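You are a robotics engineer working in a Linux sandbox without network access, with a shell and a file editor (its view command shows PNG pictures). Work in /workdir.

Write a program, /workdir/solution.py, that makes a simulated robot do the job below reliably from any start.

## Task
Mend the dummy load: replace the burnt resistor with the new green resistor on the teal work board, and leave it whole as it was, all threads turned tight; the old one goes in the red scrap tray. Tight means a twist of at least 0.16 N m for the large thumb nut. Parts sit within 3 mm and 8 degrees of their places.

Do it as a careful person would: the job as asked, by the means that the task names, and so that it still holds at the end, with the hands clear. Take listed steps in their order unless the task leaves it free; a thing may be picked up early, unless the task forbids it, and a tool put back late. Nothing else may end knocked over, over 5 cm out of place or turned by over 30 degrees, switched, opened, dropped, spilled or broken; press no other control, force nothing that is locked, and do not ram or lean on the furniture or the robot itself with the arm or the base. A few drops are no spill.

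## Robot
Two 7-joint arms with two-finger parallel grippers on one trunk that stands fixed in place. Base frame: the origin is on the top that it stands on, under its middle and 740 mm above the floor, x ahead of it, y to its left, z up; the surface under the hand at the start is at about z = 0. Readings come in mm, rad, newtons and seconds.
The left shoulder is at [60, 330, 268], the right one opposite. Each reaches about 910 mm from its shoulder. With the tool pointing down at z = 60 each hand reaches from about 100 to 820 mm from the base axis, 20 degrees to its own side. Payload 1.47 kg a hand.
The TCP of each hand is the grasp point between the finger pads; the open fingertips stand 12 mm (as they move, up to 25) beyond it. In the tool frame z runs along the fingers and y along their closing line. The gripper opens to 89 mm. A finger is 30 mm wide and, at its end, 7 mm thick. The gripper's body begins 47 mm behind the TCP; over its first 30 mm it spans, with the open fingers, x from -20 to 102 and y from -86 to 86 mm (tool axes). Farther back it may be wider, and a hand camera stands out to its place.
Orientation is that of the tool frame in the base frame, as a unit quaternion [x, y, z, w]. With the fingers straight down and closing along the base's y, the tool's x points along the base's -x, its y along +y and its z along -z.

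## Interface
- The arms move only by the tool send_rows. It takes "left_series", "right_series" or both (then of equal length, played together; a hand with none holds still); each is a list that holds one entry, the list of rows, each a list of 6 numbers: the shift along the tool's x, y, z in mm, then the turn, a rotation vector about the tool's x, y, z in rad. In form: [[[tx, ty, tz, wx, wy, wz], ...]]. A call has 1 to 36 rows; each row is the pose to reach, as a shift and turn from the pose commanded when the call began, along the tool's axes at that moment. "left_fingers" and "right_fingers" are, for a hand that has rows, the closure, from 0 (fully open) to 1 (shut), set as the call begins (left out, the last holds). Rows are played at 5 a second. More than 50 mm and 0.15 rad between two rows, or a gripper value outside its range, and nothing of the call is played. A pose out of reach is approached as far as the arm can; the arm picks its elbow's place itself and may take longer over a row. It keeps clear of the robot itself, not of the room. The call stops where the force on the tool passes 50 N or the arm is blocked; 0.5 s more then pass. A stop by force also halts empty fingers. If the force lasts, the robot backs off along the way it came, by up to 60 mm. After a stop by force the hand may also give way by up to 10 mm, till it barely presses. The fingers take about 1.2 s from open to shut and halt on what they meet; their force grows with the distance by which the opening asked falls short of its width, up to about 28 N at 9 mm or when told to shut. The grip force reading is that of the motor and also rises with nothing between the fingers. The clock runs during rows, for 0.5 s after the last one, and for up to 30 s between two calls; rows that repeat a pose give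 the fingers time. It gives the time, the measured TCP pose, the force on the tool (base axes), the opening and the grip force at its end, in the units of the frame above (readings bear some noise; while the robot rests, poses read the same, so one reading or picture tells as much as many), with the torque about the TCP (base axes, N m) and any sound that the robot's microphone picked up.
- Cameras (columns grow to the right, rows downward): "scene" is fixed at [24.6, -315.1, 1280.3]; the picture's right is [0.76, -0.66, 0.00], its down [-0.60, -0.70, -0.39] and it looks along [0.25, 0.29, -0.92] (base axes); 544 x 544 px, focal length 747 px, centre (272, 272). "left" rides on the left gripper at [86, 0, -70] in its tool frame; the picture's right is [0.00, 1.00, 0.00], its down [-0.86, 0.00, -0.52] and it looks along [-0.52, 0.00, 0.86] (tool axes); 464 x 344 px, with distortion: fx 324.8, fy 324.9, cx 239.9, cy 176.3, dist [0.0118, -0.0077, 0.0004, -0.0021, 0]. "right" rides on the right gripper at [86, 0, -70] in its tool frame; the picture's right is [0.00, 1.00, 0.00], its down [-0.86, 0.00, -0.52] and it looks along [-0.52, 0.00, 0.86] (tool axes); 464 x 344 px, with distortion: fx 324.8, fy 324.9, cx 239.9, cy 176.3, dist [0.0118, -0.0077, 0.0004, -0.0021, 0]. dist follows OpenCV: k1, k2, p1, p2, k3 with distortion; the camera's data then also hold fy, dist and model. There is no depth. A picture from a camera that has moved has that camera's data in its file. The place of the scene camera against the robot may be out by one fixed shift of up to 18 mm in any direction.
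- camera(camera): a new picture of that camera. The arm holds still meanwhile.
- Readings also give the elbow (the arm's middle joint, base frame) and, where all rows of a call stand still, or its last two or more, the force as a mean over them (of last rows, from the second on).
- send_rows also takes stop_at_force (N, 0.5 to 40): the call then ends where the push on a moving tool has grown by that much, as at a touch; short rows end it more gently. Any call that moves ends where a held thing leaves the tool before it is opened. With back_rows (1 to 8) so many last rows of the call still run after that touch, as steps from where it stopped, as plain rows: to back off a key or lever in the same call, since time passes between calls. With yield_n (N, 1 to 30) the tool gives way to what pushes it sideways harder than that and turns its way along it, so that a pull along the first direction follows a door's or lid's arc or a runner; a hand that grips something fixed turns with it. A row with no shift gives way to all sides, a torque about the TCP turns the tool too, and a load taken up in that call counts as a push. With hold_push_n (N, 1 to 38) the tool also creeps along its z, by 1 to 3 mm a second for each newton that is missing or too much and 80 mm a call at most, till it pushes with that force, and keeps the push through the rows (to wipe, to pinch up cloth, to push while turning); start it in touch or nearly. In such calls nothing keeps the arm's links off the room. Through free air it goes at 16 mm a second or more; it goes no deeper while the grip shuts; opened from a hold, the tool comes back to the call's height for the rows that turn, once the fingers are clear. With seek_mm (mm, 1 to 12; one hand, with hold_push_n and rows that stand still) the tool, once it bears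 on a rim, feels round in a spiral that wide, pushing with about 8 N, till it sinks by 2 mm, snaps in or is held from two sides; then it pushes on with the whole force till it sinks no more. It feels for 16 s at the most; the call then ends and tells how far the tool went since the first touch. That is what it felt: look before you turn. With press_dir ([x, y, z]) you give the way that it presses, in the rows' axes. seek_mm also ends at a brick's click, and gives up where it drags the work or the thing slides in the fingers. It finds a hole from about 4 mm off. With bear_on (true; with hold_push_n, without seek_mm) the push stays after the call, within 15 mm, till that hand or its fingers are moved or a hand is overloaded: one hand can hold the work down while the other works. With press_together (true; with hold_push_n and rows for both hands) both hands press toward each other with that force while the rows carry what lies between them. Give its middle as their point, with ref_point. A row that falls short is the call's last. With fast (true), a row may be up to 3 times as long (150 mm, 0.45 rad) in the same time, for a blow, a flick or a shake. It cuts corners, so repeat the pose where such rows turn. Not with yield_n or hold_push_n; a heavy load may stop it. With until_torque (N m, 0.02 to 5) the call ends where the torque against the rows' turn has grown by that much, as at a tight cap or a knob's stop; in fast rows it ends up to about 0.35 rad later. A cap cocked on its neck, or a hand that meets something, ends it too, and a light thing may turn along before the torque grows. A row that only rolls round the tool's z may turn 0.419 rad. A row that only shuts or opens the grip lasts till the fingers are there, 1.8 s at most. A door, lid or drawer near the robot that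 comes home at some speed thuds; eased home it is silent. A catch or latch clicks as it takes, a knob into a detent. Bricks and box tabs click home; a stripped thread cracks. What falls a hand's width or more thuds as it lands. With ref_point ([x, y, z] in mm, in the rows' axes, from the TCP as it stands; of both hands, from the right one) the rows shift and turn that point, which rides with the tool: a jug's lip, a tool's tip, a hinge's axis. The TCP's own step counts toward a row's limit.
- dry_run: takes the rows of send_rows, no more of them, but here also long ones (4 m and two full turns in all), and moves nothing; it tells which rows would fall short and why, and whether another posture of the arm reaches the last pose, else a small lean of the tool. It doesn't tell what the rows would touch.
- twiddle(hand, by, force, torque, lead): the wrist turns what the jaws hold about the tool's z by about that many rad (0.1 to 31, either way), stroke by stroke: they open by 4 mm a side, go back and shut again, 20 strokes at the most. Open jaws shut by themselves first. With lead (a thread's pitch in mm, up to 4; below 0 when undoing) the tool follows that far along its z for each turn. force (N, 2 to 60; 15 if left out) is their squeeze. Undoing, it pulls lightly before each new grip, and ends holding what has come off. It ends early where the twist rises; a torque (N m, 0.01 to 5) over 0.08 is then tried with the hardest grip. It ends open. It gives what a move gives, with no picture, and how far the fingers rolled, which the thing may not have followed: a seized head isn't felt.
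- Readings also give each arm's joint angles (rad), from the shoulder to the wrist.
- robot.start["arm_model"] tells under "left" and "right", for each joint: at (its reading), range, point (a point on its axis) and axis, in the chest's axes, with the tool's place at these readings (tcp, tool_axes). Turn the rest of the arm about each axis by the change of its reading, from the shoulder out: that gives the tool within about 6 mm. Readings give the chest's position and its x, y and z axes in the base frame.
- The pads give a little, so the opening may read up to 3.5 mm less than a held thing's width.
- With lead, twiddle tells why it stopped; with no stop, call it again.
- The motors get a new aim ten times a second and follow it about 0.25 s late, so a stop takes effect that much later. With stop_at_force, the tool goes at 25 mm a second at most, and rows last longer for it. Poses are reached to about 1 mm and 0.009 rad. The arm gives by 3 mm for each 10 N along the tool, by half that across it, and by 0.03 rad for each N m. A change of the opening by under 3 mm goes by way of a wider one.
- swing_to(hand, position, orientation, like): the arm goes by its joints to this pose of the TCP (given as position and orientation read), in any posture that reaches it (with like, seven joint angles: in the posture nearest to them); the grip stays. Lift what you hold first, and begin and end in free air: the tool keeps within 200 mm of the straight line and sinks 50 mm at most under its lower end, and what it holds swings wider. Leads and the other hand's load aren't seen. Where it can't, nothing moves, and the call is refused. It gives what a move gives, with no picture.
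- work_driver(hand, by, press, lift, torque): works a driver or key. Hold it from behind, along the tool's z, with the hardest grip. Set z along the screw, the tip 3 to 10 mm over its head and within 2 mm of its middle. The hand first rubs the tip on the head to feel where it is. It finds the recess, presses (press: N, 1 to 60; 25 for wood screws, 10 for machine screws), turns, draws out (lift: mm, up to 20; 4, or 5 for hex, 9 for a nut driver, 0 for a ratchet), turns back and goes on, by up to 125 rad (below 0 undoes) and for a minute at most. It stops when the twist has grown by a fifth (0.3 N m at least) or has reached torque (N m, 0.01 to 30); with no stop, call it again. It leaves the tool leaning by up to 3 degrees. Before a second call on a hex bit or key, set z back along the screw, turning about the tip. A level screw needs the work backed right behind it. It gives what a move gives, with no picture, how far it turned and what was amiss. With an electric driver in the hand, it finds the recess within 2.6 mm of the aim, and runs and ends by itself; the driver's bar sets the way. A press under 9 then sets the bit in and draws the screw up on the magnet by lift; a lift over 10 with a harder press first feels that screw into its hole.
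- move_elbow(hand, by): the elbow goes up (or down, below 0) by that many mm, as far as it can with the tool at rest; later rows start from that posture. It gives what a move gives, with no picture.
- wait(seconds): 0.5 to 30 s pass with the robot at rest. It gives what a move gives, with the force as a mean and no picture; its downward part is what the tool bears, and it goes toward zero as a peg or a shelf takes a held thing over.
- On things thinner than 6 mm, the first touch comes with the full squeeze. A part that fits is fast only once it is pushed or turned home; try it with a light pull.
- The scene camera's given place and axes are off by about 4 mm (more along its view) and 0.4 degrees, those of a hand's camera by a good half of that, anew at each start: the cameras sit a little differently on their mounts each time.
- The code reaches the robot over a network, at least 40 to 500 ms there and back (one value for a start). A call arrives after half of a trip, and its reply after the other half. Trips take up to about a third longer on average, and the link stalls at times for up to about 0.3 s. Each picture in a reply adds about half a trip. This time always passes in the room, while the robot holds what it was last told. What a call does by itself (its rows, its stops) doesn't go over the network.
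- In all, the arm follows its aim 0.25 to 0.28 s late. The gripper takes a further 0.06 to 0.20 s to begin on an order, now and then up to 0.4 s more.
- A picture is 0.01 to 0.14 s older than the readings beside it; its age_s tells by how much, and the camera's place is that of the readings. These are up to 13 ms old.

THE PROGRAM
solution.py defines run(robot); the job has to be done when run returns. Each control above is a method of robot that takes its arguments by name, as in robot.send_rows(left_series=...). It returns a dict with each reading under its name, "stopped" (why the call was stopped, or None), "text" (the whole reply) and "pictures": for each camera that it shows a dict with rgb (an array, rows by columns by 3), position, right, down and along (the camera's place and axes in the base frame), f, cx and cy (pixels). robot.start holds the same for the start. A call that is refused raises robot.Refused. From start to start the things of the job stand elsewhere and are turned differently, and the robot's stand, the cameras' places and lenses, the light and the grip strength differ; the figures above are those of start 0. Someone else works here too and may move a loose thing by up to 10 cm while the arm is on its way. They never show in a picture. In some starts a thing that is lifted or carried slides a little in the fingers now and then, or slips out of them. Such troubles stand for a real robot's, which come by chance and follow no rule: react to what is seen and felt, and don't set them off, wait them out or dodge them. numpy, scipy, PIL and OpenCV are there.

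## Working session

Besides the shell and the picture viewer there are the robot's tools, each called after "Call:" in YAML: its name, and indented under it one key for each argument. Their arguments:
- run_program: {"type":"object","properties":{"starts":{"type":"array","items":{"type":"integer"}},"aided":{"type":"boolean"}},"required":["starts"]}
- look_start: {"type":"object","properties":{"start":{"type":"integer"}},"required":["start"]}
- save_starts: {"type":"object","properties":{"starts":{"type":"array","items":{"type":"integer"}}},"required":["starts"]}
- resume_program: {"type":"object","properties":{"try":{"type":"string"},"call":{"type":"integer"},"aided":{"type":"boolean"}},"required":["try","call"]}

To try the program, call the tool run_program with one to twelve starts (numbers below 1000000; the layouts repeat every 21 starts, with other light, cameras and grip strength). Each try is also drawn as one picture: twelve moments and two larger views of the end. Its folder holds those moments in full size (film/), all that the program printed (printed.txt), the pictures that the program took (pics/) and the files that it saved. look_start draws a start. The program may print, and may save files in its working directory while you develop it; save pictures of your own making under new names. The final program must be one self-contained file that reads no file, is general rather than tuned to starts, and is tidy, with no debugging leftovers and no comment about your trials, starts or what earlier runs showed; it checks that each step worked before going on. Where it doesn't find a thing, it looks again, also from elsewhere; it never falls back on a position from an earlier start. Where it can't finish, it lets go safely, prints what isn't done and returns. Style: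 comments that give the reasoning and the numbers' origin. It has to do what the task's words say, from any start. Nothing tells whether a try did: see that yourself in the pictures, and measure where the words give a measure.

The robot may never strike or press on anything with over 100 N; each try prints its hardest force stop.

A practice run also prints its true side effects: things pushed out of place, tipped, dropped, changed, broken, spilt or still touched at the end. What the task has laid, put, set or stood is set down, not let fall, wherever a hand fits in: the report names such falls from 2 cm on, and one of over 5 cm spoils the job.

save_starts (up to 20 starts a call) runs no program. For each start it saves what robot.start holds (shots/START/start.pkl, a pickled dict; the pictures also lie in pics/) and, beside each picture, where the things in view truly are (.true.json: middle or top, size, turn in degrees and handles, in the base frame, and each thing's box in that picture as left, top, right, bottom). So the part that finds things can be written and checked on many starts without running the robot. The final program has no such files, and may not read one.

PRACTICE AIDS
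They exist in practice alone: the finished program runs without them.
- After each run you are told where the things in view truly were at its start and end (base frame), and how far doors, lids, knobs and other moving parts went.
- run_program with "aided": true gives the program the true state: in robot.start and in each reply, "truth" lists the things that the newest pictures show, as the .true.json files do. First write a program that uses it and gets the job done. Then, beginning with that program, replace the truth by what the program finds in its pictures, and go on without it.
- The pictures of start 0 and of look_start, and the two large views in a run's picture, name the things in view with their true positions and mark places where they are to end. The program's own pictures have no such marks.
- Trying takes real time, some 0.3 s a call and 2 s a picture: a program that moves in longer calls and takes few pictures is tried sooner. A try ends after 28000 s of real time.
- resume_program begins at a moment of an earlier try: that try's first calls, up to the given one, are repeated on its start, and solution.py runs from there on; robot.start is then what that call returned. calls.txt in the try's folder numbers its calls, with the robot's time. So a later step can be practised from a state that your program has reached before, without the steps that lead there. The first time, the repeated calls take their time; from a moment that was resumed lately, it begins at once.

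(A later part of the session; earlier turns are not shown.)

View /workdir/tmp/m.png

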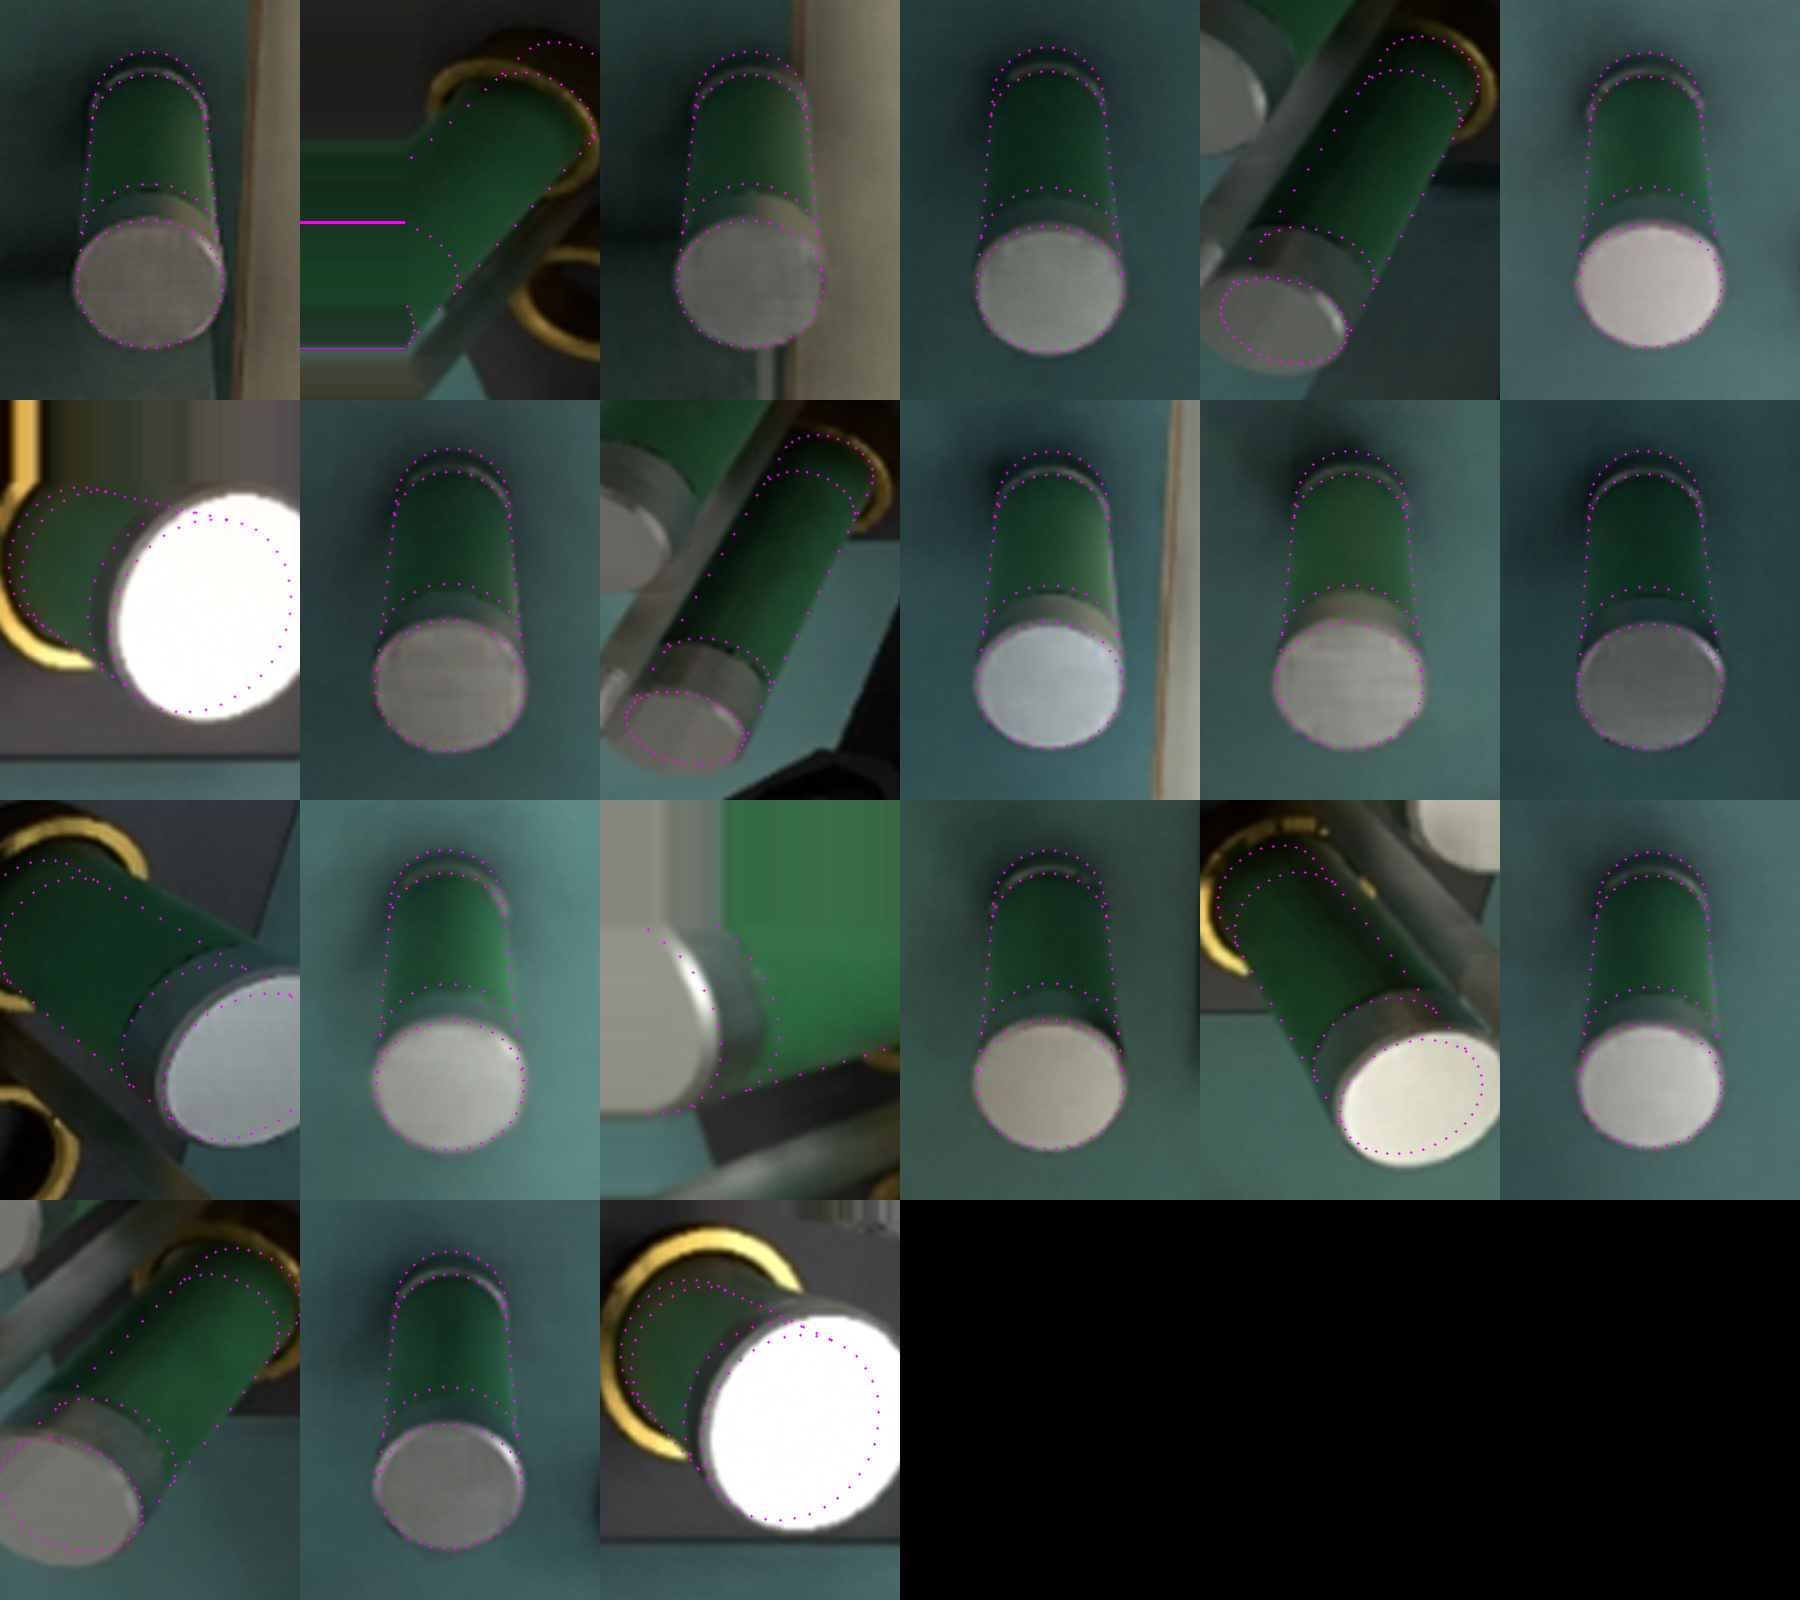

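```bash
cd /workdir; ls; ls src tmp runs | head -120; cat src/a_head.py
```

```text
pics
runs
shots
solution.py
src
start0
tmp
runs:
002_start0
003_start0
004_start0
005_start0
006_start0
006_start1
006_start2
007_start10
007_start11
007_start12
007_start13
007_start2
007_start3
007_start4
007_start5
007_start6
007_start7
007_start8
007_start9
008_start0
008_start1
008_start10
008_start11
008_start2
008_start3
008_start4
008_start5
008_start6
008_start7
008_start8
008_start9

src:
a_head.py
b_vision.py

tmp:
aided1.py
bp.py
cal008.pkl
dump.py
fk.py
h.py
h2.py
lg.py
lib0.py
lib1.py
lib2.py
m.png
mont.py
park.py
pl.sh
sc0.png
sc12.png
sc18.png
sc6.png
slides.py
summ.py
t1.py
t2.py
t3.py
t4.py
t5.py
t6.py
vis0.py
"""Mend the dummy load: swap its burnt resistor for the new one and close it up again.

The left arm does the work, guided by its own camera; the right one is parked.
    1. Survey the board, and calibrate the hand camera on the load's two thumb nuts.
    2. Undo both nuts, lift off the cover, and lay them on free spots of the board.
    3. Tell the burnt resistor by its colour, pull it, and stand it in the scrap tray.
    4. Plug in the new one, put the cover back, run both nuts down and tighten them.
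Things get moved and grips can slip, so every part is looked at again until the fingers shut on
it, is measured in the hand before it is put anywhere, and is sought anew if it is lost.

Units are mm, rad, N and N m; places are in the base frame. Sizes and heights were measured on
the parts; where the parts stand is always taken from the pictures.
"""
from collections import namedtuple

import cv2
import numpy as np
from scipy.optimize import least_squares
from scipy.spatial.transform import Rotation

UP = np.array([0.0, 0.0, 1.0])

# Heights above the table top.
BOARD_TOP = 9.0
TRAY_FLOOR = 13.0
BASE_TOP = 33.0       # the load's black base: resistors and cover stand on it
SOCKET_RIM = 45.0
COVER_TOP = 103.0
STUD_TIP = 119.0

# The load's plan: offsets along its length from its middle.
BASE_SIZE = (180.0, 76.0)
STUDS = (-43.0, 43.0)
SOCKETS = (-62.0, -24.0, 24.0, 62.0)
THREAD_LENGTH = 6.0   # a nut rises this far before it comes off, by 1 mm a turn
PITCH = 1.0

# A part's middle, and its axis (round parts) or its long direction (oblong ones).
Pose = namedtuple("Pose", "centre axis")


class Trouble(Exception):
    """A step cannot be finished."""


class Slipped(Exception):
    """The part has left the fingers."""


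def turn(vector):
    return Rotation.from_rotvec(vector).as_matrix()


def unit(vector):
    return vector / np.maximum(np.linalg.norm(vector, axis=-1, keepdims=True), 1e-9)


def heading(vector):
    return np.arctan2(vector[1], vector[0])


def level(angle):
    """The level unit vector of that heading."""
    return np.array([np.cos(angle), np.sin(angle), 0.0])


def at_height(point, z):
    return np.array([point[0], point[1], z], float)


def gap(a, b):
    """Distance as seen from above."""
    return np.linalg.norm(np.asarray(a)[..., :2] - np.asarray(b)[..., :2], axis=-1)


def wrap(angle):
    return (angle + np.pi) % (2 * np.pi) - np.pi
```

```bash
cd /workdir; cat src/b_vision.py
```

```text
# ---------------------------------------------------------------------------------------------
# Pictures
# ---------------------------------------------------------------------------------------------

def tints(rgb):
    """log(R/G), log(B/G) and log G of each pixel. Light and colour cast only shift these."""
    log = np.log(cv2.GaussianBlur(np.asarray(rgb, np.float32), (0, 0), 1.0) + 4)
    return np.dstack([log[..., 0] - log[..., 1], log[..., 2] - log[..., 1], log[..., 1]])


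def teal(tint):
    """The board under any light: about (-0.37, 0); green cloth has far less blue."""
    return (tint[..., 0] < -0.2) & (np.abs(tint[..., 1]) < 0.17)


# Tests on the tints less the board's own. In these terms the table reads (0.41, -0.11), bare
# metal (0.36, 0), brass (0.59, -0.83), the tray (1.1, -0.07), a good resistor (-0.3, -0.43) and
# the burnt one (0.45, -0.1). Brass pales in glare, so its bound slants; that keeps out tan.
COLOURS = {
    "board": lambda r, b, light: (np.abs(r) < 0.14) & (np.abs(b) < 0.1),
    "table": lambda r, b, light: (np.abs(r - 0.41) < 0.08) & (np.abs(b + 0.12) < 0.06) & (light > -0.3),
    "brass": lambda r, b, light: (r > 0.2) & (b < -0.3) & (b < 0.3 - 1.4 * r),
    "green": lambda r, b, light: (r < 0.08) & (b < -0.18),
    "red": lambda r, b, light: (r > 0.75) & (b > -0.3),
    "silver": lambda r, b, light: (np.abs(r - 0.35) < 0.1) & (np.abs(b) < 0.055) & (light > -0.45),
    "burnt": lambda r, b, light: (r > 0.2) & (r < 0.75) & (b > -0.33) & (b < 0.05) & (light < 0.15),
}


class View:
    """A picture with the place and the axes (columns right, down, along) of its camera."""

    def __init__(self, picture, eye, axes, board_tint=None):
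        self.eye, self.axes = eye, axes
        self.focal = np.array([picture["f"], picture.get("fy", picture["f"])], float)
        self.middle = np.array([picture["cx"], picture["cy"]], float)
        self.dist = np.array(picture.get("dist", np.zeros(5)), float)
        rgb = np.asarray(picture["rgb"])
        self.size = np.array(rgb.shape[1::-1])
        self.lab = cv2.GaussianBlur(cv2.cvtColor(rgb.astype(np.float32) / 255, cv2.COLOR_RGB2Lab), (0, 0), 0.7)
        self.tint = tints(rgb)
        self.board_tint = board_tint
        self.masks = {}

    def project(self, points):
        local = (np.asarray(points, float) - self.eye) @ self.axes
        x, y = np.moveaxis(local[..., :2] / np.maximum(local[..., 2:], 1), -1, 0)
        k1, k2, p1, p2, k3 = self.dist
        r2 = x * x + y * y
        near = r2 < 1.5  # the lens model only holds inside the picture
        radial = k1 * r2 + k2 * r2 ** 2 + k3 * r2 ** 3
        dx = x * radial + 2 * p1 * x * y + p2 * (r2 + 2 * x * x)
        dy = y * radial + 2 * p2 * x * y + p1 * (r2 + 2 * y * y)
        return np.stack([x + near * dx, y + near * dy], -1) * self.focal + self.middle

    def on_level(self, pixels, z):
        """Where the rays of these pixels meet the level z."""
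        pixels = np.asarray(pixels, float)
        flat = ((pixels - self.middle) / self.focal).reshape(-1, 1, 2)
        flat = cv2.undistortPoints(flat, np.eye(3), self.dist)[:, 0]
        rays = np.c_[flat, np.ones(len(flat))] @ self.axes.T
        return (self.eye + rays * (z - self.eye[2]) / rays[:, 2:]).reshape(pixels.shape[:-1] + (3,))

    def shows(self, pixels, margin=2):
        return np.all((pixels >= margin) & (pixels <= self.size - 1 - margin), axis=-1)

    def mask(self, colour):
        if colour not in self.masks:
            self.masks[colour] = COLOURS[colour](*np.moveaxis(self.tint - self.board_tint, -1, 0))
        return self.masks[colour]

    def has(self, colour, points):
        """Which of these points are in the picture and show that colour."""
        pixels = self.project(points)
        column, row = np.moveaxis(np.clip(np.rint(pixels), 0, self.size - 1).astype(int), -1, 0)
        return self.mask(colour)[row, column] & self.shows(pixels)

    def blobs(self, colour, thinnest):
        """Outlines of the patches of a colour, with strands under `thinnest` pixels cut off."""
        kernel = cv2.getStructuringElement(cv2.MORPH_ELLIPSE, (thinnest, thinnest))
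        mask = cv2.morphologyEx(self.mask(colour).astype(np.uint8), cv2.MORPH_OPEN, kernel)
        outlines, _ = cv2.findContours(mask, cv2.RETR_EXTERNAL, cv2.CHAIN_APPROX_SIMPLE)
        return [outline for outline in outlines if cv2.contourArea(outline) > 25]

    def patch(self, kind, pose):
        """The pixels that would show the part's colour, were it at that pose."""
        patch = np.zeros(self.size[::-1], np.uint8)
        for value, corners in kind.layers(self.eye, pose):
            hull = cv2.convexHull(np.rint(np.clip(self.project(corners), -2000, 2000) * 16).astype(np.int32))
            cv2.fillConvexPoly(patch, hull, value, shift=4)
        return patch

    def match(self, kind, pose):
        """0 to 1: how well the part's colour fills its outline at that pose, and ends there."""
        body = self.patch(kind, pose)
        area = np.count_nonzero(body)
        if area < 25:
            return 0.0
        rim = 2 * int(0.15 * np.sqrt(area) + 1) + 1
        mask = self.mask(kind.colour)
        inside = np.count_nonzero(mask & (body > 0))
        around = np.count_nonzero(mask & (cv2.dilate(body, np.ones((rim, rim), np.uint8)) > body))
        return inside / (area + around)

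    def edges(self, points, tangents, reach):
        """For each point of an outline the colour edge within `reach` pixels across it.

        Returns the edges' pixels, the directions searched, and weights from the contrast.
        """
        pixels = self.project(points)
        along = unit(self.project(points + 0.1 * tangents) - pixels)
        across = along[:, ::-1] * [1, -1]
        steps = np.arange(-reach - 1, reach + 1.01, 0.5)
        profile = 0
        for side in (-1, 0, 1):
            where = (pixels + side * along)[:, None] + steps[:, None] * across[:, None]
            profile = profile + cv2.remap(self.lab, where.astype(np.float32), None, cv2.INTER_LINEAR,
                                          borderMode=cv2.BORDER_REPLICATE) / 3
        slope = np.linalg.norm(profile[:, 2:] - profile[:, :-2], axis=-1)
        before, here, after, steps = slope[:, :-2], slope[:, 1:-1], slope[:, 2:], steps[2:-2]
        peak = (here >= before) & (here > after)
        best = np.arange(len(peak)), np.argmax(peak * np.sqrt(here) * np.exp(-0.5 * (steps / reach) ** 2), 1)
        a, b, c = before[best], here[best], after[best]
        offset = steps[best[1]] + 0.25 * np.clip((a - c) / np.minimum(a - 2 * b + c, -1e-6), -2, 2)
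        # Grain alone makes slopes of about 1 Lab unit a pixel; from 5 on an edge is certain.
        weight = np.clip((b - 1) / 4, 0, 1) * peak[best] * self.shows(pixels, reach / 2 + 2)
        return pixels + offset[:, None] * across, across, weight


def centroid(shape):
    moments = cv2.moments(shape)
    return np.array([moments["m10"], moments["m01"]]) / max(moments["m00"], 1e-9)


def fit(view, outline, pose, shift, tilt=(0, 0, 0), frame=np.eye(3), reaches=(8, 6, 4, 3, 2, 2)):
    """Move a pose until outline(eye, pose) lies on the picture's edges.

    shift (mm) and tilt (degrees) say how far it may be off along and about the axes of `frame`.
    Returns the pose and the share of the outline that found an edge within a pixel.
    """
    slack = np.r_[shift, np.radians(tilt)]
    free = np.diag(slack)[:, slack > 0]

    def posed(x):
        change = free @ x
        return Pose(pose.centre + frame @ change[:3], turn(frame @ change[3:]) @ pose.axis)

    def drawn(x):
        points, tangents = zip(*outline(view.eye, posed(x)))
        return np.vstack(points), np.vstack(tangents)

    x = np.zeros(free.shape[1])
    for reach in reaches:
        points, tangents = drawn(x)
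        edge, across, weight = view.edges(points, tangents, reach)
        miss = np.sum((view.project(points) - edge) * across, 1)
        moved = [np.sum((view.project(drawn(x + 1e-3 * e)[0]) - edge) * across, 1) for e in np.eye(len(x))]
        jacobian = (np.array(moved) - miss).T / 1e-3
        step = np.zeros(len(x))
        for _ in range(8):  # Gauss-Newton, with less and less weight on edges that disagree
            trust = weight / (1 + ((miss + jacobian @ step) / (reach / 4)) ** 2)
            step = np.linalg.solve(jacobian.T @ (trust[:, None] * jacobian) + np.eye(len(x)),
                                   -jacobian.T @ (trust * miss) - x)
        x = x + step
    seen = view.shows(edge)
    return posed(x), np.sum(seen & (weight > 0.3) & (np.abs(miss + jacobian @ step) < 1)) / max(seen.sum(), 1)


# ---------------------------------------------------------------------------------------------
# Shapes. An outline is a list of (points, tangents).
# ---------------------------------------------------------------------------------------------

def segment(a, b, count):
    return a + (np.arange(count)[:, None] + 0.5) / count * (b - a), np.tile(unit(b - a), (count, 1))


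def arc(centre, axis, toward, radius, count, spread=np.pi):
    """The part of a circle that lies within `spread` of the direction `toward`."""
    u = toward + [1e-6, 2e-6, 3e-6]
    u = unit(u - axis * (u @ axis))
    v = np.cross(axis, u)
    angle = (2 * (np.arange(count)[:, None] + 0.5) / count - 1) * spread
    return centre + radius * (np.cos(angle) * u + np.sin(angle) * v), np.cos(angle) * v - np.sin(angle) * u


def rectangle(pose, size):
    across = unit(np.cross(UP, pose.axis))
    return np.array([pose.centre + a * size[0] / 2 * pose.axis + b * size[1] / 2 * across
                     for a, b in ((1, 1), (-1, 1), (-1, -1), (1, -1))])


def sides(pose, size):
    corners = rectangle(pose, size)
    return [segment(corners[i - 1], corners[i], int(size[1 - i % 2] / 5)) for i in range(4)]


class Round:
    """A cylinder whose middle `band` mm are coloured. Upright, its middle is `stand` high."""

    def __init__(self, colour, radius, length, band, stand, bore=0.0):
        self.colour, self.radius, self.length = colour, radius, length
        self.band, self.stand, self.bore = band, stand, bore
        self.thinnest = 3

    def layers(self, eye, pose):
        """The coloured band, and the nearer end cap that hides some of it."""
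        axis = pose.axis if (eye - pose.centre) @ pose.axis > 0 else -pose.axis
        ring = arc(pose.centre, axis, np.ones(3), self.radius, 20)[0]
        far, near, end = (ring + offset / 2 * axis for offset in (-self.band, self.band, self.length))
        layers = [(1, np.vstack([far, near]))]
        return layers + [(0, np.vstack([near, end]))] if self.band < self.length else layers

    def outline(self, eye, pose):
        toward = eye - pose.centre
        axis = pose.axis if toward @ pose.axis > 0 else -pose.axis
        aside = toward - axis * (toward @ axis)
        spread = np.arccos(min(0.99, self.radius / np.linalg.norm(aside + 1e-6)))  # of the side in view
        near, far = pose.centre + axis * self.length / 2, pose.centre - axis * self.length / 2
        lines = [arc(near, axis, aside, self.radius, 36), arc(far, axis, aside, self.radius, 14, spread)]
        for sign in (-1, 1):
            flank = turn(sign * spread * axis) @ unit(aside) * self.radius
            lines.append(segment(far + flank, near + flank, max(2, int(self.length / 5))))
            if self.band < self.length:
                lines.append(arc(pose.centre + sign * self.band / 2 * axis, axis, aside, self.radius, 14, spread))
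        if self.bore:
            lines.append(arc(near, axis, aside, self.bore, 16))
        return lines

    def rests(self, long_way):
        """(height of the middle, axis) of each way it can rest, given its patch's long way."""
        lying = long_way if self.band > 2 * self.radius else np.cross(UP, long_way)
        return [(self.stand, UP), (self.radius, lying)]


class Oblong:
    """A box whose top, and whose sides down to `depth`, are coloured. The pose is its top's."""

    def __init__(self, colour, size, stand, depth=0.0, holes=()):
        self.colour, self.size, self.stand, self.depth, self.holes = colour, size, stand, depth, holes
        self.thinnest = 9

    def layers(self, eye, pose):
        top = rectangle(pose, self.size)
        return [(1, np.vstack([top, top - self.depth * UP]))]

    def outline(self, eye, pose):
        normal = np.cross(pose.axis, unit(np.cross(UP, pose.axis)))
        holes = [arc(pose.centre + offset * pose.axis, normal, pose.axis, 3.75, 16) for offset in self.holes]
        return sides(pose, self.size) + holes

    def rests(self, long_way):
        return [(self.stand, long_way)]


# A nut is seen and held by its knurled disc, which stands on a narrow collar 4.8 mm high.
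NUT = Round("brass", radius=12.5, length=9.2, band=9.2, stand=9.4, bore=3.65)
RESISTOR = Round("green", radius=9.5, length=64.0, band=42.0, stand=32.0)
BURNT = Round("burnt", radius=9.5, length=64.0, band=64.0, stand=32.0)
COVER = Oblong("silver", size=(164.0, 46.0), stand=70.0, holes=STUDS)  # its sides only mirror the board
TRAY = Oblong("red", size=(110.0, 84.0), stand=26.0, depth=26.0)


def sightings(view, kind, floors):
    """(match, pose, floor) for each patch of the kind's colour, floor height and way to rest."""
    found = []
    for blob in view.blobs(kind.colour, kind.thinnest):
        middle = centroid(blob)
        for floor in floors:
            plan = view.on_level(blob[:, 0], floor + kind.stand)[:, :2].astype(np.float32)
            _, (length, width), angle = cv2.minAreaRect(plan)
            for height, axis in kind.rests(level(np.radians(angle + 90 * (width > length)))):
                z = floor + height
                pose = Pose(view.on_level(middle, z), axis)
                patch = view.patch(kind, pose)
                if 0.3 < cv2.contourArea(blob) / max(np.count_nonzero(patch), 1) < 1.8:
                    # The patch's centroid is not quite the part's middle: take the difference out.
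                    pose = Pose(2 * pose.centre - view.on_level(centroid(patch), z), axis)
                    found.append((view.match(kind, pose), pose, floor))
    return sorted(found, key=lambda sighting: -sighting[0])
```

```bash
cd /workdir; cat tmp/lib2.py; cat tmp/aided1.py
```

```text
import numpy as np, cv2, pickle, time
from scipy.spatial.transform import Rotation as Rot
np.set_printoptions(precision=2,suppress=True,linewidth=200)
DOWN=np.diag([-1.,1,-1])
CAM=np.array([86.,0,-70]); CAMT=np.arctan2(0.5171,0.8559)
def Rz(a): return Rot.from_rotvec([0,0,a]).as_matrix()
def Ry(a): return Rot.from_rotvec([0,a,0]).as_matrix()
def frame(yaw,pitch=0.): return Rz(yaw)@DOWN@Ry(pitch)
rad=np.radians
T0=time.time()
def fk(m,q,chest):
    R=np.eye(3); t=np.zeros(3)
    for a,p,q0,qi in zip(m['axis'],m['point'],m['at'],q):
        a=np.array(a);p=np.array(p)
        Ri=Rot.from_rotvec(a/np.linalg.norm(a)*(qi-q0)).as_matrix()
        t=R@(p-Ri@p)+t; R=R@Ri
    return R@np.array(m['tcp'])+t+chest, R@np.array(m['tool_axes']).T
class Bot:
    def __init__(s,robot):
        s.r=robot; s.last=robot.start; s.p,R=s.pose(); s.yaw=np.arctan2(-R[1,0],-R[0,0])%(2*np.pi); s.pitch=0.; s.pics=[]; s.truth=robot.start.get('truth'); s.watch=None
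        s.log=open('log.txt','w')
    def pose(s):
        return np.array(s.last['left_position']),Rot.from_quat(s.last['left_orientation']).as_matrix()
    def do(s,name,**k):
        r=getattr(s.r,name)(**k)
        if 'left_position' in r: s.last=r
        if r.get('truth'): s.truth=r['truth']
        s.name=name; s.k=k
        return r
    def note(s):
        p,R=s.pose(); r=s.last
        extra=[l for l in r['text'].split('\n') if not l.startswith(('right','chest','left_','time_s','left joints','stops so'))]
        w=''
        if s.watch:
            c=[t for t in s.truth if t['name']==s.watch and 'centre' in t]
            if c:
                t=min(c,key=lambda t:np.linalg.norm(np.array(t['centre'])-p-R[:,2]*25))
                w='HELD %s tilt %s at %s'%((R.T@(np.array(t['centre'])-p)).round(1),t['tilt'],t['centre'])
        print('%.0f t%.1f'%(time.time()-T0,r['time_s']),s.name,{a:(round(b,2) if isinstance(b,float) else b) for a,b in s.k.items() if 'series' not in a and a not in('position','orientation','like')},'p',p,'err',p-s.p,(Rot.from_matrix(R@frame(s.yaw,s.pitch).T).as_rotvec()*1000).round(),'yaw %.0f'%np.degrees(s.yaw),'F',r['left_wrist_force'],'T',r['left_wrist_torque'],'w',r['left_width'],r['left_gripper_force'],'q',np.array(r['left_joint angles']),w,extra,file=s.log,flush=True)
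    def park(s):
        q=[0.8,0.1,-0.75,0.9,0,1.7,-2.5]
        p,R=fk(s.r.start['arm_model']['right'],q,np.array(s.r.start['chest position']))
        s.do('swing_to',hand='right',position=p.tolist(),orientation=Rot.from_matrix(R).as_quat().tolist(),like=q); s.note()
    def swing(s,p,yaw,pitch=0.):
        az=np.arctan2(330-p[1],p[0]-60)
        s.do('swing_to',hand='left',position=list(map(float,p)),orientation=Rot.from_matrix(frame(yaw,pitch)).as_quat().tolist(),like=[float(az),-0.3,0,2.2,0,1.3,float(yaw-np.pi+az)])
        s.p=np.array(p,float); s.yaw=yaw; s.pitch=pitch; s.note()
    def go(s,p=None,yaw=None,pitch=None,step=45,fing=None,hold=1,turn=None,**k):
        a=np.r_[s.p,s.yaw,s.pitch]
        e=np.r_[s.p if p is None else p,s.yaw if yaw is None else yaw,s.pitch if pitch is None else pitch].astype(float)
        d=e-a; R0=frame(s.yaw,s.pitch)
        pure=np.linalg.norm(d[:2])<1e-6 and abs(d[2])<1 and d[4]==0 and s.pitch==0
        n=int(max(1,np.ceil(np.linalg.norm(d[:3])/step),np.ceil(np.hypot(d[3],d[4])/(turn or (0.4 if pure else 0.14)))))
        if n>33 or (not pure and abs(d[3])>3):
            m=a+d/2; r=s.go(m[:3],m[3],m[4],step,fing,0,turn,**k)
            return r if r['stopped'] else s.go(e[:3],e[3],e[4],step,None,hold,turn,**k)
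        fr=[(i+1)/n for i in range(n)]
        if hold and np.linalg.norm(d[:3])/n>15: fr.insert(-1,1-0.25/n)
        fr+=[1]*hold
        rows=[]
        for f in fr:
            x=a+d*f
            w=[0,0,-d[3]*f] if pure else Rot.from_matrix(R0.T@frame(x[3],x[4])).as_rotvec()
            rows.append([float(v) for v in np.r_[R0.T@(x[:3]-a[:3]),w]])
        if fing is not None: k['left_fingers']=fing
        r=s.do('send_rows',left_series=[rows],**k)
        if r['stopped']:
            pm,Rm=s.pose()
            if "row's line" in r['stopped']:
                f=np.clip((pm-a[:3])@d[:3]/(d[:3]@d[:3]),0,1); e=a+d*f
            else:
                y=np.arctan2(Rm[1,1],Rm[0,1])-np.pi/2; q7=r['left_joint angles'][6]; guess=q7+np.pi-np.arctan2(330-pm[1],pm[0]-60)
                e=np.r_[pm,guess+(y-guess+np.pi)%(2*np.pi)-np.pi,s.pitch]
        s.p,s.yaw,s.pitch=e[:3],e[3],e[4]; s.note()
        return r
    def resync(s):
        pm,Rm=s.pose(); y=np.arctan2(Rm[1,1],Rm[0,1])-np.pi/2; guess=s.last['left_joint angles'][6]+np.pi-np.arctan2(330-pm[1],pm[0]-60)
        s.p=pm; s.yaw=guess+(y-guess+np.pi)%(2*np.pi)-np.pi; s.note()
    def grip(s,f): return s.go(fing=f,hold=0)
    def pic(s,tag,c='left'):
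        r=s.r.camera(camera=c); 
        if r.get('truth'): s.truth=r['truth']
        p=dict(r['pictures'][c]); p['rgb']=cv2.imencode('.png',p['rgb'])[1]
        s.pics.append(dict(tag=tag,pic=p,truth=r.get('truth'),read={k:v for k,v in s.last.items() if k.startswith('left') or k=='time_s'}))
        print('PIC',len(s.pics)-1,tag,file=s.log,flush=True)
        return r
    def above(s,c,dist,yaw):
        R=frame(yaw,CAMT); s.go(np.array(c,float)+[0,0,dist]-R@CAM,yaw,CAMT)
    def save(s): pickle.dump(s.pics,open('pics.pkl','wb'))
    def things(s,name): return [t for t in s.truth if t['name']==name and 'centre' in t]
    def near(s,name,p): return min(s.things(name),key=lambda t:np.linalg.norm(np.array(t['centre'])[:2]-np.array(p)[:2]))
def clos(w): return float(np.clip((89-w)/89,0,1))
def run(robot):
    b=Bot(robot)
    try: job(b)
    except Exception as e:
        import traceback; traceback.print_exc(file=b.log); print('@@ FAIL',repr(e))
    finally: b.save(); print('@@ wall %.0f sim %.0f'%(time.time()-T0,b.last['time_s']))
def rectpts(c,size,yaw,step=8):
    a=np.linspace(-size[0]/2,size[0]/2,int(size[0]/step)+2); bb=np.linspace(-size[1]/2,size[1]/2,int(size[1]/step)+2)
    P=np.array([(i,j) for i in a for j in bb]); return P@Rz(rad(yaw))[:2,:2].T+np.array(c[:2])
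def clearance(p,yaw,z,w,obs,half=(20,None)):
    R=frame(yaw)[:2,:2]; best=1e9
    for P,top in obs:
        L=(P-p)@R
        for (x0,x1,y,zz) in ((-half[0],half[0],w/2+28,0),(-48,110,90,z+40)):
            if top>zz:
                dx=np.maximum(np.maximum(x0-L[:,0],L[:,0]-x1),0); dy=np.maximum(abs(L[:,1])-y,0)
                best=min(best,np.hypot(dx,dy).min())
    return best
def obstacles(b,load):
    b.pic('scene','scene')
    obs=[(rectpts((load[0]-75,load[1]-165),(40,40),0),25)]
    for t in b.truth:
        if 'centre' in t and 'size' in t and 'board' not in t['name'] and 'foot_top_z' in t and 'shirt' not in t['name']:
            obs.append((rectpts(t['centre'],t['size'],t['yaw']),t['foot_top_z'][1]))
    return obs
def spot(b,load,z,w,half,yaws,near,margin):
    obs=obstacles(b,load); best=None
    for x in np.arange(load[0]-150+margin[0],load[0]+170-margin[0]+1,10):
        for y in np.arange(load[1]-290+margin[1],load[1]+290-margin[1]+1,10):
            d=np.hypot(x-60,y-330)
            if d<270 or d>600: continue
            for yw in yaws:
                c=clearance(np.array([x,y]),yw,z,w,obs,half)
                sc=min(c,25)*10-np.hypot(x-near[0],y-near[1])*0.3
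                if best is None or sc>best[0]: best=(sc,x,y,yw,c)
    print('spot',best,file=b.log)
    return best[1:4]
def ev(b,*a): print('@@ t%.0f'%b.last['time_s'],*a); print('@@',*a,file=b.log)
def offs(b,name):
    p,R=b.pose(); t=min(b.things(name),key=lambda t:np.linalg.norm(np.array(t['centre'])-p-R[:,2]*25))
    return R.T@(np.array(t['centre'])-p),t
def carry(b,name,tag,*a,**k):
    r=b.go(*a,**k)
    if r['stopped']:
        ev(b,'carry stopped',name,r['stopped']); b.do('wait',seconds=1.5); b.pic('lost '+tag); b.pic('lostscene','scene'); ev(b,[(t['centre'],t['tilt']) for t in b.things(name)])
        raise RuntimeError('lost')
    return r
def held(b,name,tag):
    b.pic('held '+tag); o,t=offs(b,name); print('   held',tag,o,t['tilt'],b.last['left_width'],file=b.log)
    if abs(o[0])>1.6 or abs(o[1])>1.6 or t['tilt']>1: ev(b,'held',tag,o,t['tilt'],b.last['left_width'])
    return o
UP=215
def approach(b,name,p,yaw,zlook,w,tag):
    for i in range(3):
        b.go([b.p[0],b.p[1],max(b.p[2],UP)]); b.go([p[0],p[1],UP],yaw,0,fing=clos(w))
        b.go([p[0],p[1],zlook]); b.pic('pre '+tag)
        if not b.things(name): b.pic('scene','scene')
        t=b.near(name,p); c=np.array(t['centre'],float)
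        if np.hypot(*(c-p)[:2])<4: return c
        ev(b,'MOVED',name,p,c,t['tilt']); p=c
    return p
def unscrew(b,c,load,k):
    b.watch='large thumb nut'
    b.go([b.p[0],b.p[1],UP]); b.go([c[0],c[1],UP],rad(180),0,fing=clos(40)); b.go([c[0],c[1],165]); b.pic('pre nuton'); 
    b.go(yaw=rad(15))
    b.go([c[0],c[1],129.5],stop_at_force=8)
    for i in range(13):
        b.grip(1.0); r=b.go(b.p+[0,0,0.75],b.yaw+4.7,hold=0)
        if r['stopped']: ev(b,'stroke',r['stopped'])
        if i>=7:
            z=b.p[2]; r=b.go(b.p+[0,0,4],step=0.5,stop_at_force=3)
            if not r['stopped']: print('off after',i+1,file=b.log); break
            b.go([b.p[0],b.p[1],z])
        b.grip(clos(36)); b.go(yaw=b.yaw-4.7,hold=0)
    else: raise RuntimeError('not off')
    carry(b,b.watch,'nut',b.p+[0,0,20],stop_at_force=6); carry(b,b.watch,'nut',[b.p[0],b.p[1],175]); held(b,b.watch,'nut')
    x,y,yw=spot(b,load,36,40,(20,),[rad(90),rad(180),rad(270)],(load[0],load[1]+150),(35,35))
    carry(b,b.watch,'nut',[x,y,175],yw); carry(b,b.watch,'nut',[x,y,52]); held(b,b.watch,'nut')
    b.go([x,y,28],stop_at_force=3,step=3); b.grip(clos(40)); b.go([x,y,110]); b.pic('laid nut')
    return np.array([x,y,16.]),yw
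def screw(b,c,yw,stud):
    n='large thumb nut'; b.watch=n
    c=approach(b,n,c,yw,100,42,'nut')
    b.go([c[0],c[1],50]); b.go([c[0],c[1],35.5],stop_at_force=6); b.grip(1.0)
    carry(b,n,'nut',[c[0],c[1],175]); held(b,n,'nut')
    Y=rad(285)
    carry(b,n,'nut',[stud[0],stud[1],175],Y)
    for k in range(6):
        carry(b,n,'nut',[b.p[0],b.p[1],156]); o=held(b,n,'nut'); q=stud-frame(Y)@o
        carry(b,n,'nut',[q[0],q[1],152]); b.go([q[0],q[1],110+o[2]],stop_at_force=3,step=2)
        if b.pose()[0][2]-o[2]<119: break
        ev(b,'nut retry',b.pose()[0],o)
    b.pic('on nut')
    b.go(b.p+[0,0,0.3],hold=0)
    turns=0
    for i in range(14):
        if i: b.grip(1.0)
        y0=b.yaw; p0=b.p.copy(); r=b.go(b.p-[0,0,0.75],b.yaw-4.7,hold=0,until_torque=0.1); turns+=(y0-b.yaw)/2/np.pi
        b.grip(clos(36))
        if r['stopped']: break
        if i==0: b.go([stud[0],stud[1],b.p[2]],hold=0)
        b.go(yaw=b.yaw+4.7,hold=0)
    t=b.near(n,stud); z1=t['centre'][2]
    b.go([stud[0],stud[1],129.5],rad(200),turn=0.14)
    r=b.do('twiddle',hand='left',by=6,torque=0.32,lead=1); b.resync(); t=b.near(n,stud)
    ev(b,'screwed turns %.2f'%turns,z1,t['centre'],t['yaw'],t['tilt'],r.get('fingers rolled'),r['stopped'])
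    b.go(b.p+[0,0,45]); b.swing([stud[0],stud[1],175],rad(180)); b.pic('done nut')
def job(b):
    b.park()
    c=np.array(b.things('vented cover')[0]['centre'],float); x,y=c[:2]; load=c
    R=frame(np.pi,CAMT)
    b.swing(np.array([x+10,y+110,450])-R@CAM,np.pi,CAMT); b.pic('survey')
    b.above([x+10,y-110,0],450,np.pi); b.pic('survey')
    b.above([x,y,117],200,np.pi); b.pic('cal')
    nuts=sorted([np.array(t['centre'],float) for t in b.things('large thumb nut')],key=lambda p:p[1])
    for a in (270,180,90,0):
        b.go([x,y,175],rad(a),0); b.pic('cal')
    laid=[unscrew(b,n,load,k) for k,n in enumerate(nuts)]
    n='vented cover'; b.watch=n; Y=rad(90)
    c=approach(b,n,c,Y,175,80,'cover on')
    b.go([c[0],c[1],125]); b.go([c[0],c[1],104],stop_at_force=8); b.grip(1.0); held(b,n,'cover')
    carry(b,n,'cover',[c[0],c[1],130],stop_at_force=12); carry(b,n,'cover',[c[0],c[1],220]); held(b,n,'cover')
    cx,cy,_=spot(b,load,80,80,(88,),[Y],load,(30,88))
    carry(b,n,'cover',[cx,cy,220]); carry(b,n,'cover',[cx,cy,96]); held(b,n,'cover'); b.go([cx,cy,70],stop_at_force=4,step=3); b.grip(clos(80)); b.go([cx,cy,UP]); b.pic('laid cover')
    b.watch=None
    b.go([x,y,UP],rad(180)); b.pic('open'); b.above([x,y,97],200,np.pi); b.pic('open'); b.go([x-30,y,190],rad(180),0); b.pic('open')
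    n='burnt resistor'; b.watch=n
    s=np.array(b.things(n)[0]['centre'],float); ev(b,'burnt at',s-load)
    approach(b,n,s,Y,165,44,'burnt')
    b.go([s[0],s[1],125]); b.go([s[0],s[1],100],stop_at_force=8); b.grip(1.0)
    carry(b,n,'burnt',[s[0],s[1],120],stop_at_force=15); carry(b,n,'burnt',[s[0],s[1],UP]); held(b,n,'burnt')
    b.pic('scene','scene'); t=np.array(b.things('red scrap tray')[0]['centre'],float)
    for i in range(3):
        carry(b,n,'burnt',[t[0],t[1],UP]); b.pic('pre tray')
        if not b.things('red scrap tray'): b.pic('scene','scene')
        u=np.array(b.things('red scrap tray')[0]['centre'],float)
        if np.hypot(*(u-t)[:2])<4: break
        ev(b,'MOVED tray',t,u); t=u
    carry(b,n,'burnt',[t[0],t[1],120]); held(b,n,'burnt'); b.go([t[0],t[1],66],stop_at_force=3,step=4); b.grip(clos(44)); b.go([t[0],t[1],UP]); b.pic('laid burnt')
    b.go([s[0],s[1],UP],rad(180)); b.pic('empty'); b.above([s[0],s[1],45],200,np.pi); b.pic('empty'); b.go(b.p+[0,0,40],pitch=0)
    n='green resistor'; b.watch=n; b.pic('scene','scene')
    g=[np.array(t['centre'],float) for t in b.things(n) if t['centre'][2]<55][0]
    g=approach(b,n,g,Y,150,44,'new')
    b.go([g[0],g[1],105]); b.go([g[0],g[1],76],stop_at_force=8); b.grip(1.0); held(b,n,'new')
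    carry(b,n,'new',[g[0],g[1],UP]); held(b,n,'new'); carry(b,n,'new',[s[0],s[1],UP]); o=held(b,n,'new'); q=s-frame(Y)@o
    for k in range(6):
        carry(b,n,'new',[q[0],q[1],q[2]+20]); b.go([q[0],q[1],q[2]-5],stop_at_force=4,step=3)
        if b.pose()[0][2]<q[2]+3: break
        ev(b,'res retry',b.pose()[0],o); carry(b,n,'new',[q[0],q[1],q[2]+22]); o=held(b,n,'new'); q=s-frame(Y)@o
    b.grip(clos(44)); b.go([s[0],s[1],UP]); b.go([x,y,UP],rad(180)); b.pic('mended')
    n='vented cover'; b.watch=n
    c=approach(b,n,np.array([cx,cy,44.]),Y,170,80,'cover')
    t=b.things(n)[0]
    if abs(t['yaw']+90)>1: ev(b,'cover yaw',t['yaw'])
    b.go([c[0],c[1],105]); b.go([c[0],c[1],80],stop_at_force=8); b.grip(1.0); held(b,n,'cover')
    carry(b,n,'cover',[c[0],c[1],220]); held(b,n,'cover'); carry(b,n,'cover',[x,y,220]); o=held(b,n,'cover'); q=load-frame(Y)@o
    carry(b,n,'cover',[q[0],q[1],q[2]+30],stop_at_force=5)
    for k in range(6):
        b.go([q[0],q[1],q[2]-5],stop_at_force=4,step=3)
        if b.pose()[0][2]<q[2]+3: break
        ev(b,'cover retry',b.pose()[0],o); carry(b,n,'cover',[q[0],q[1],q[2]+28]); o=held(b,n,'cover'); q=load-frame(Y)@o
    b.grip(clos(80)); b.go([x,y,UP]); b.go([x,y,175],rad(180)); b.pic('covered')
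    for (c,yw),s in zip(laid,nuts): screw(b,c,yw,s)
    b.go([x,y,260]); b.pic('end')
```

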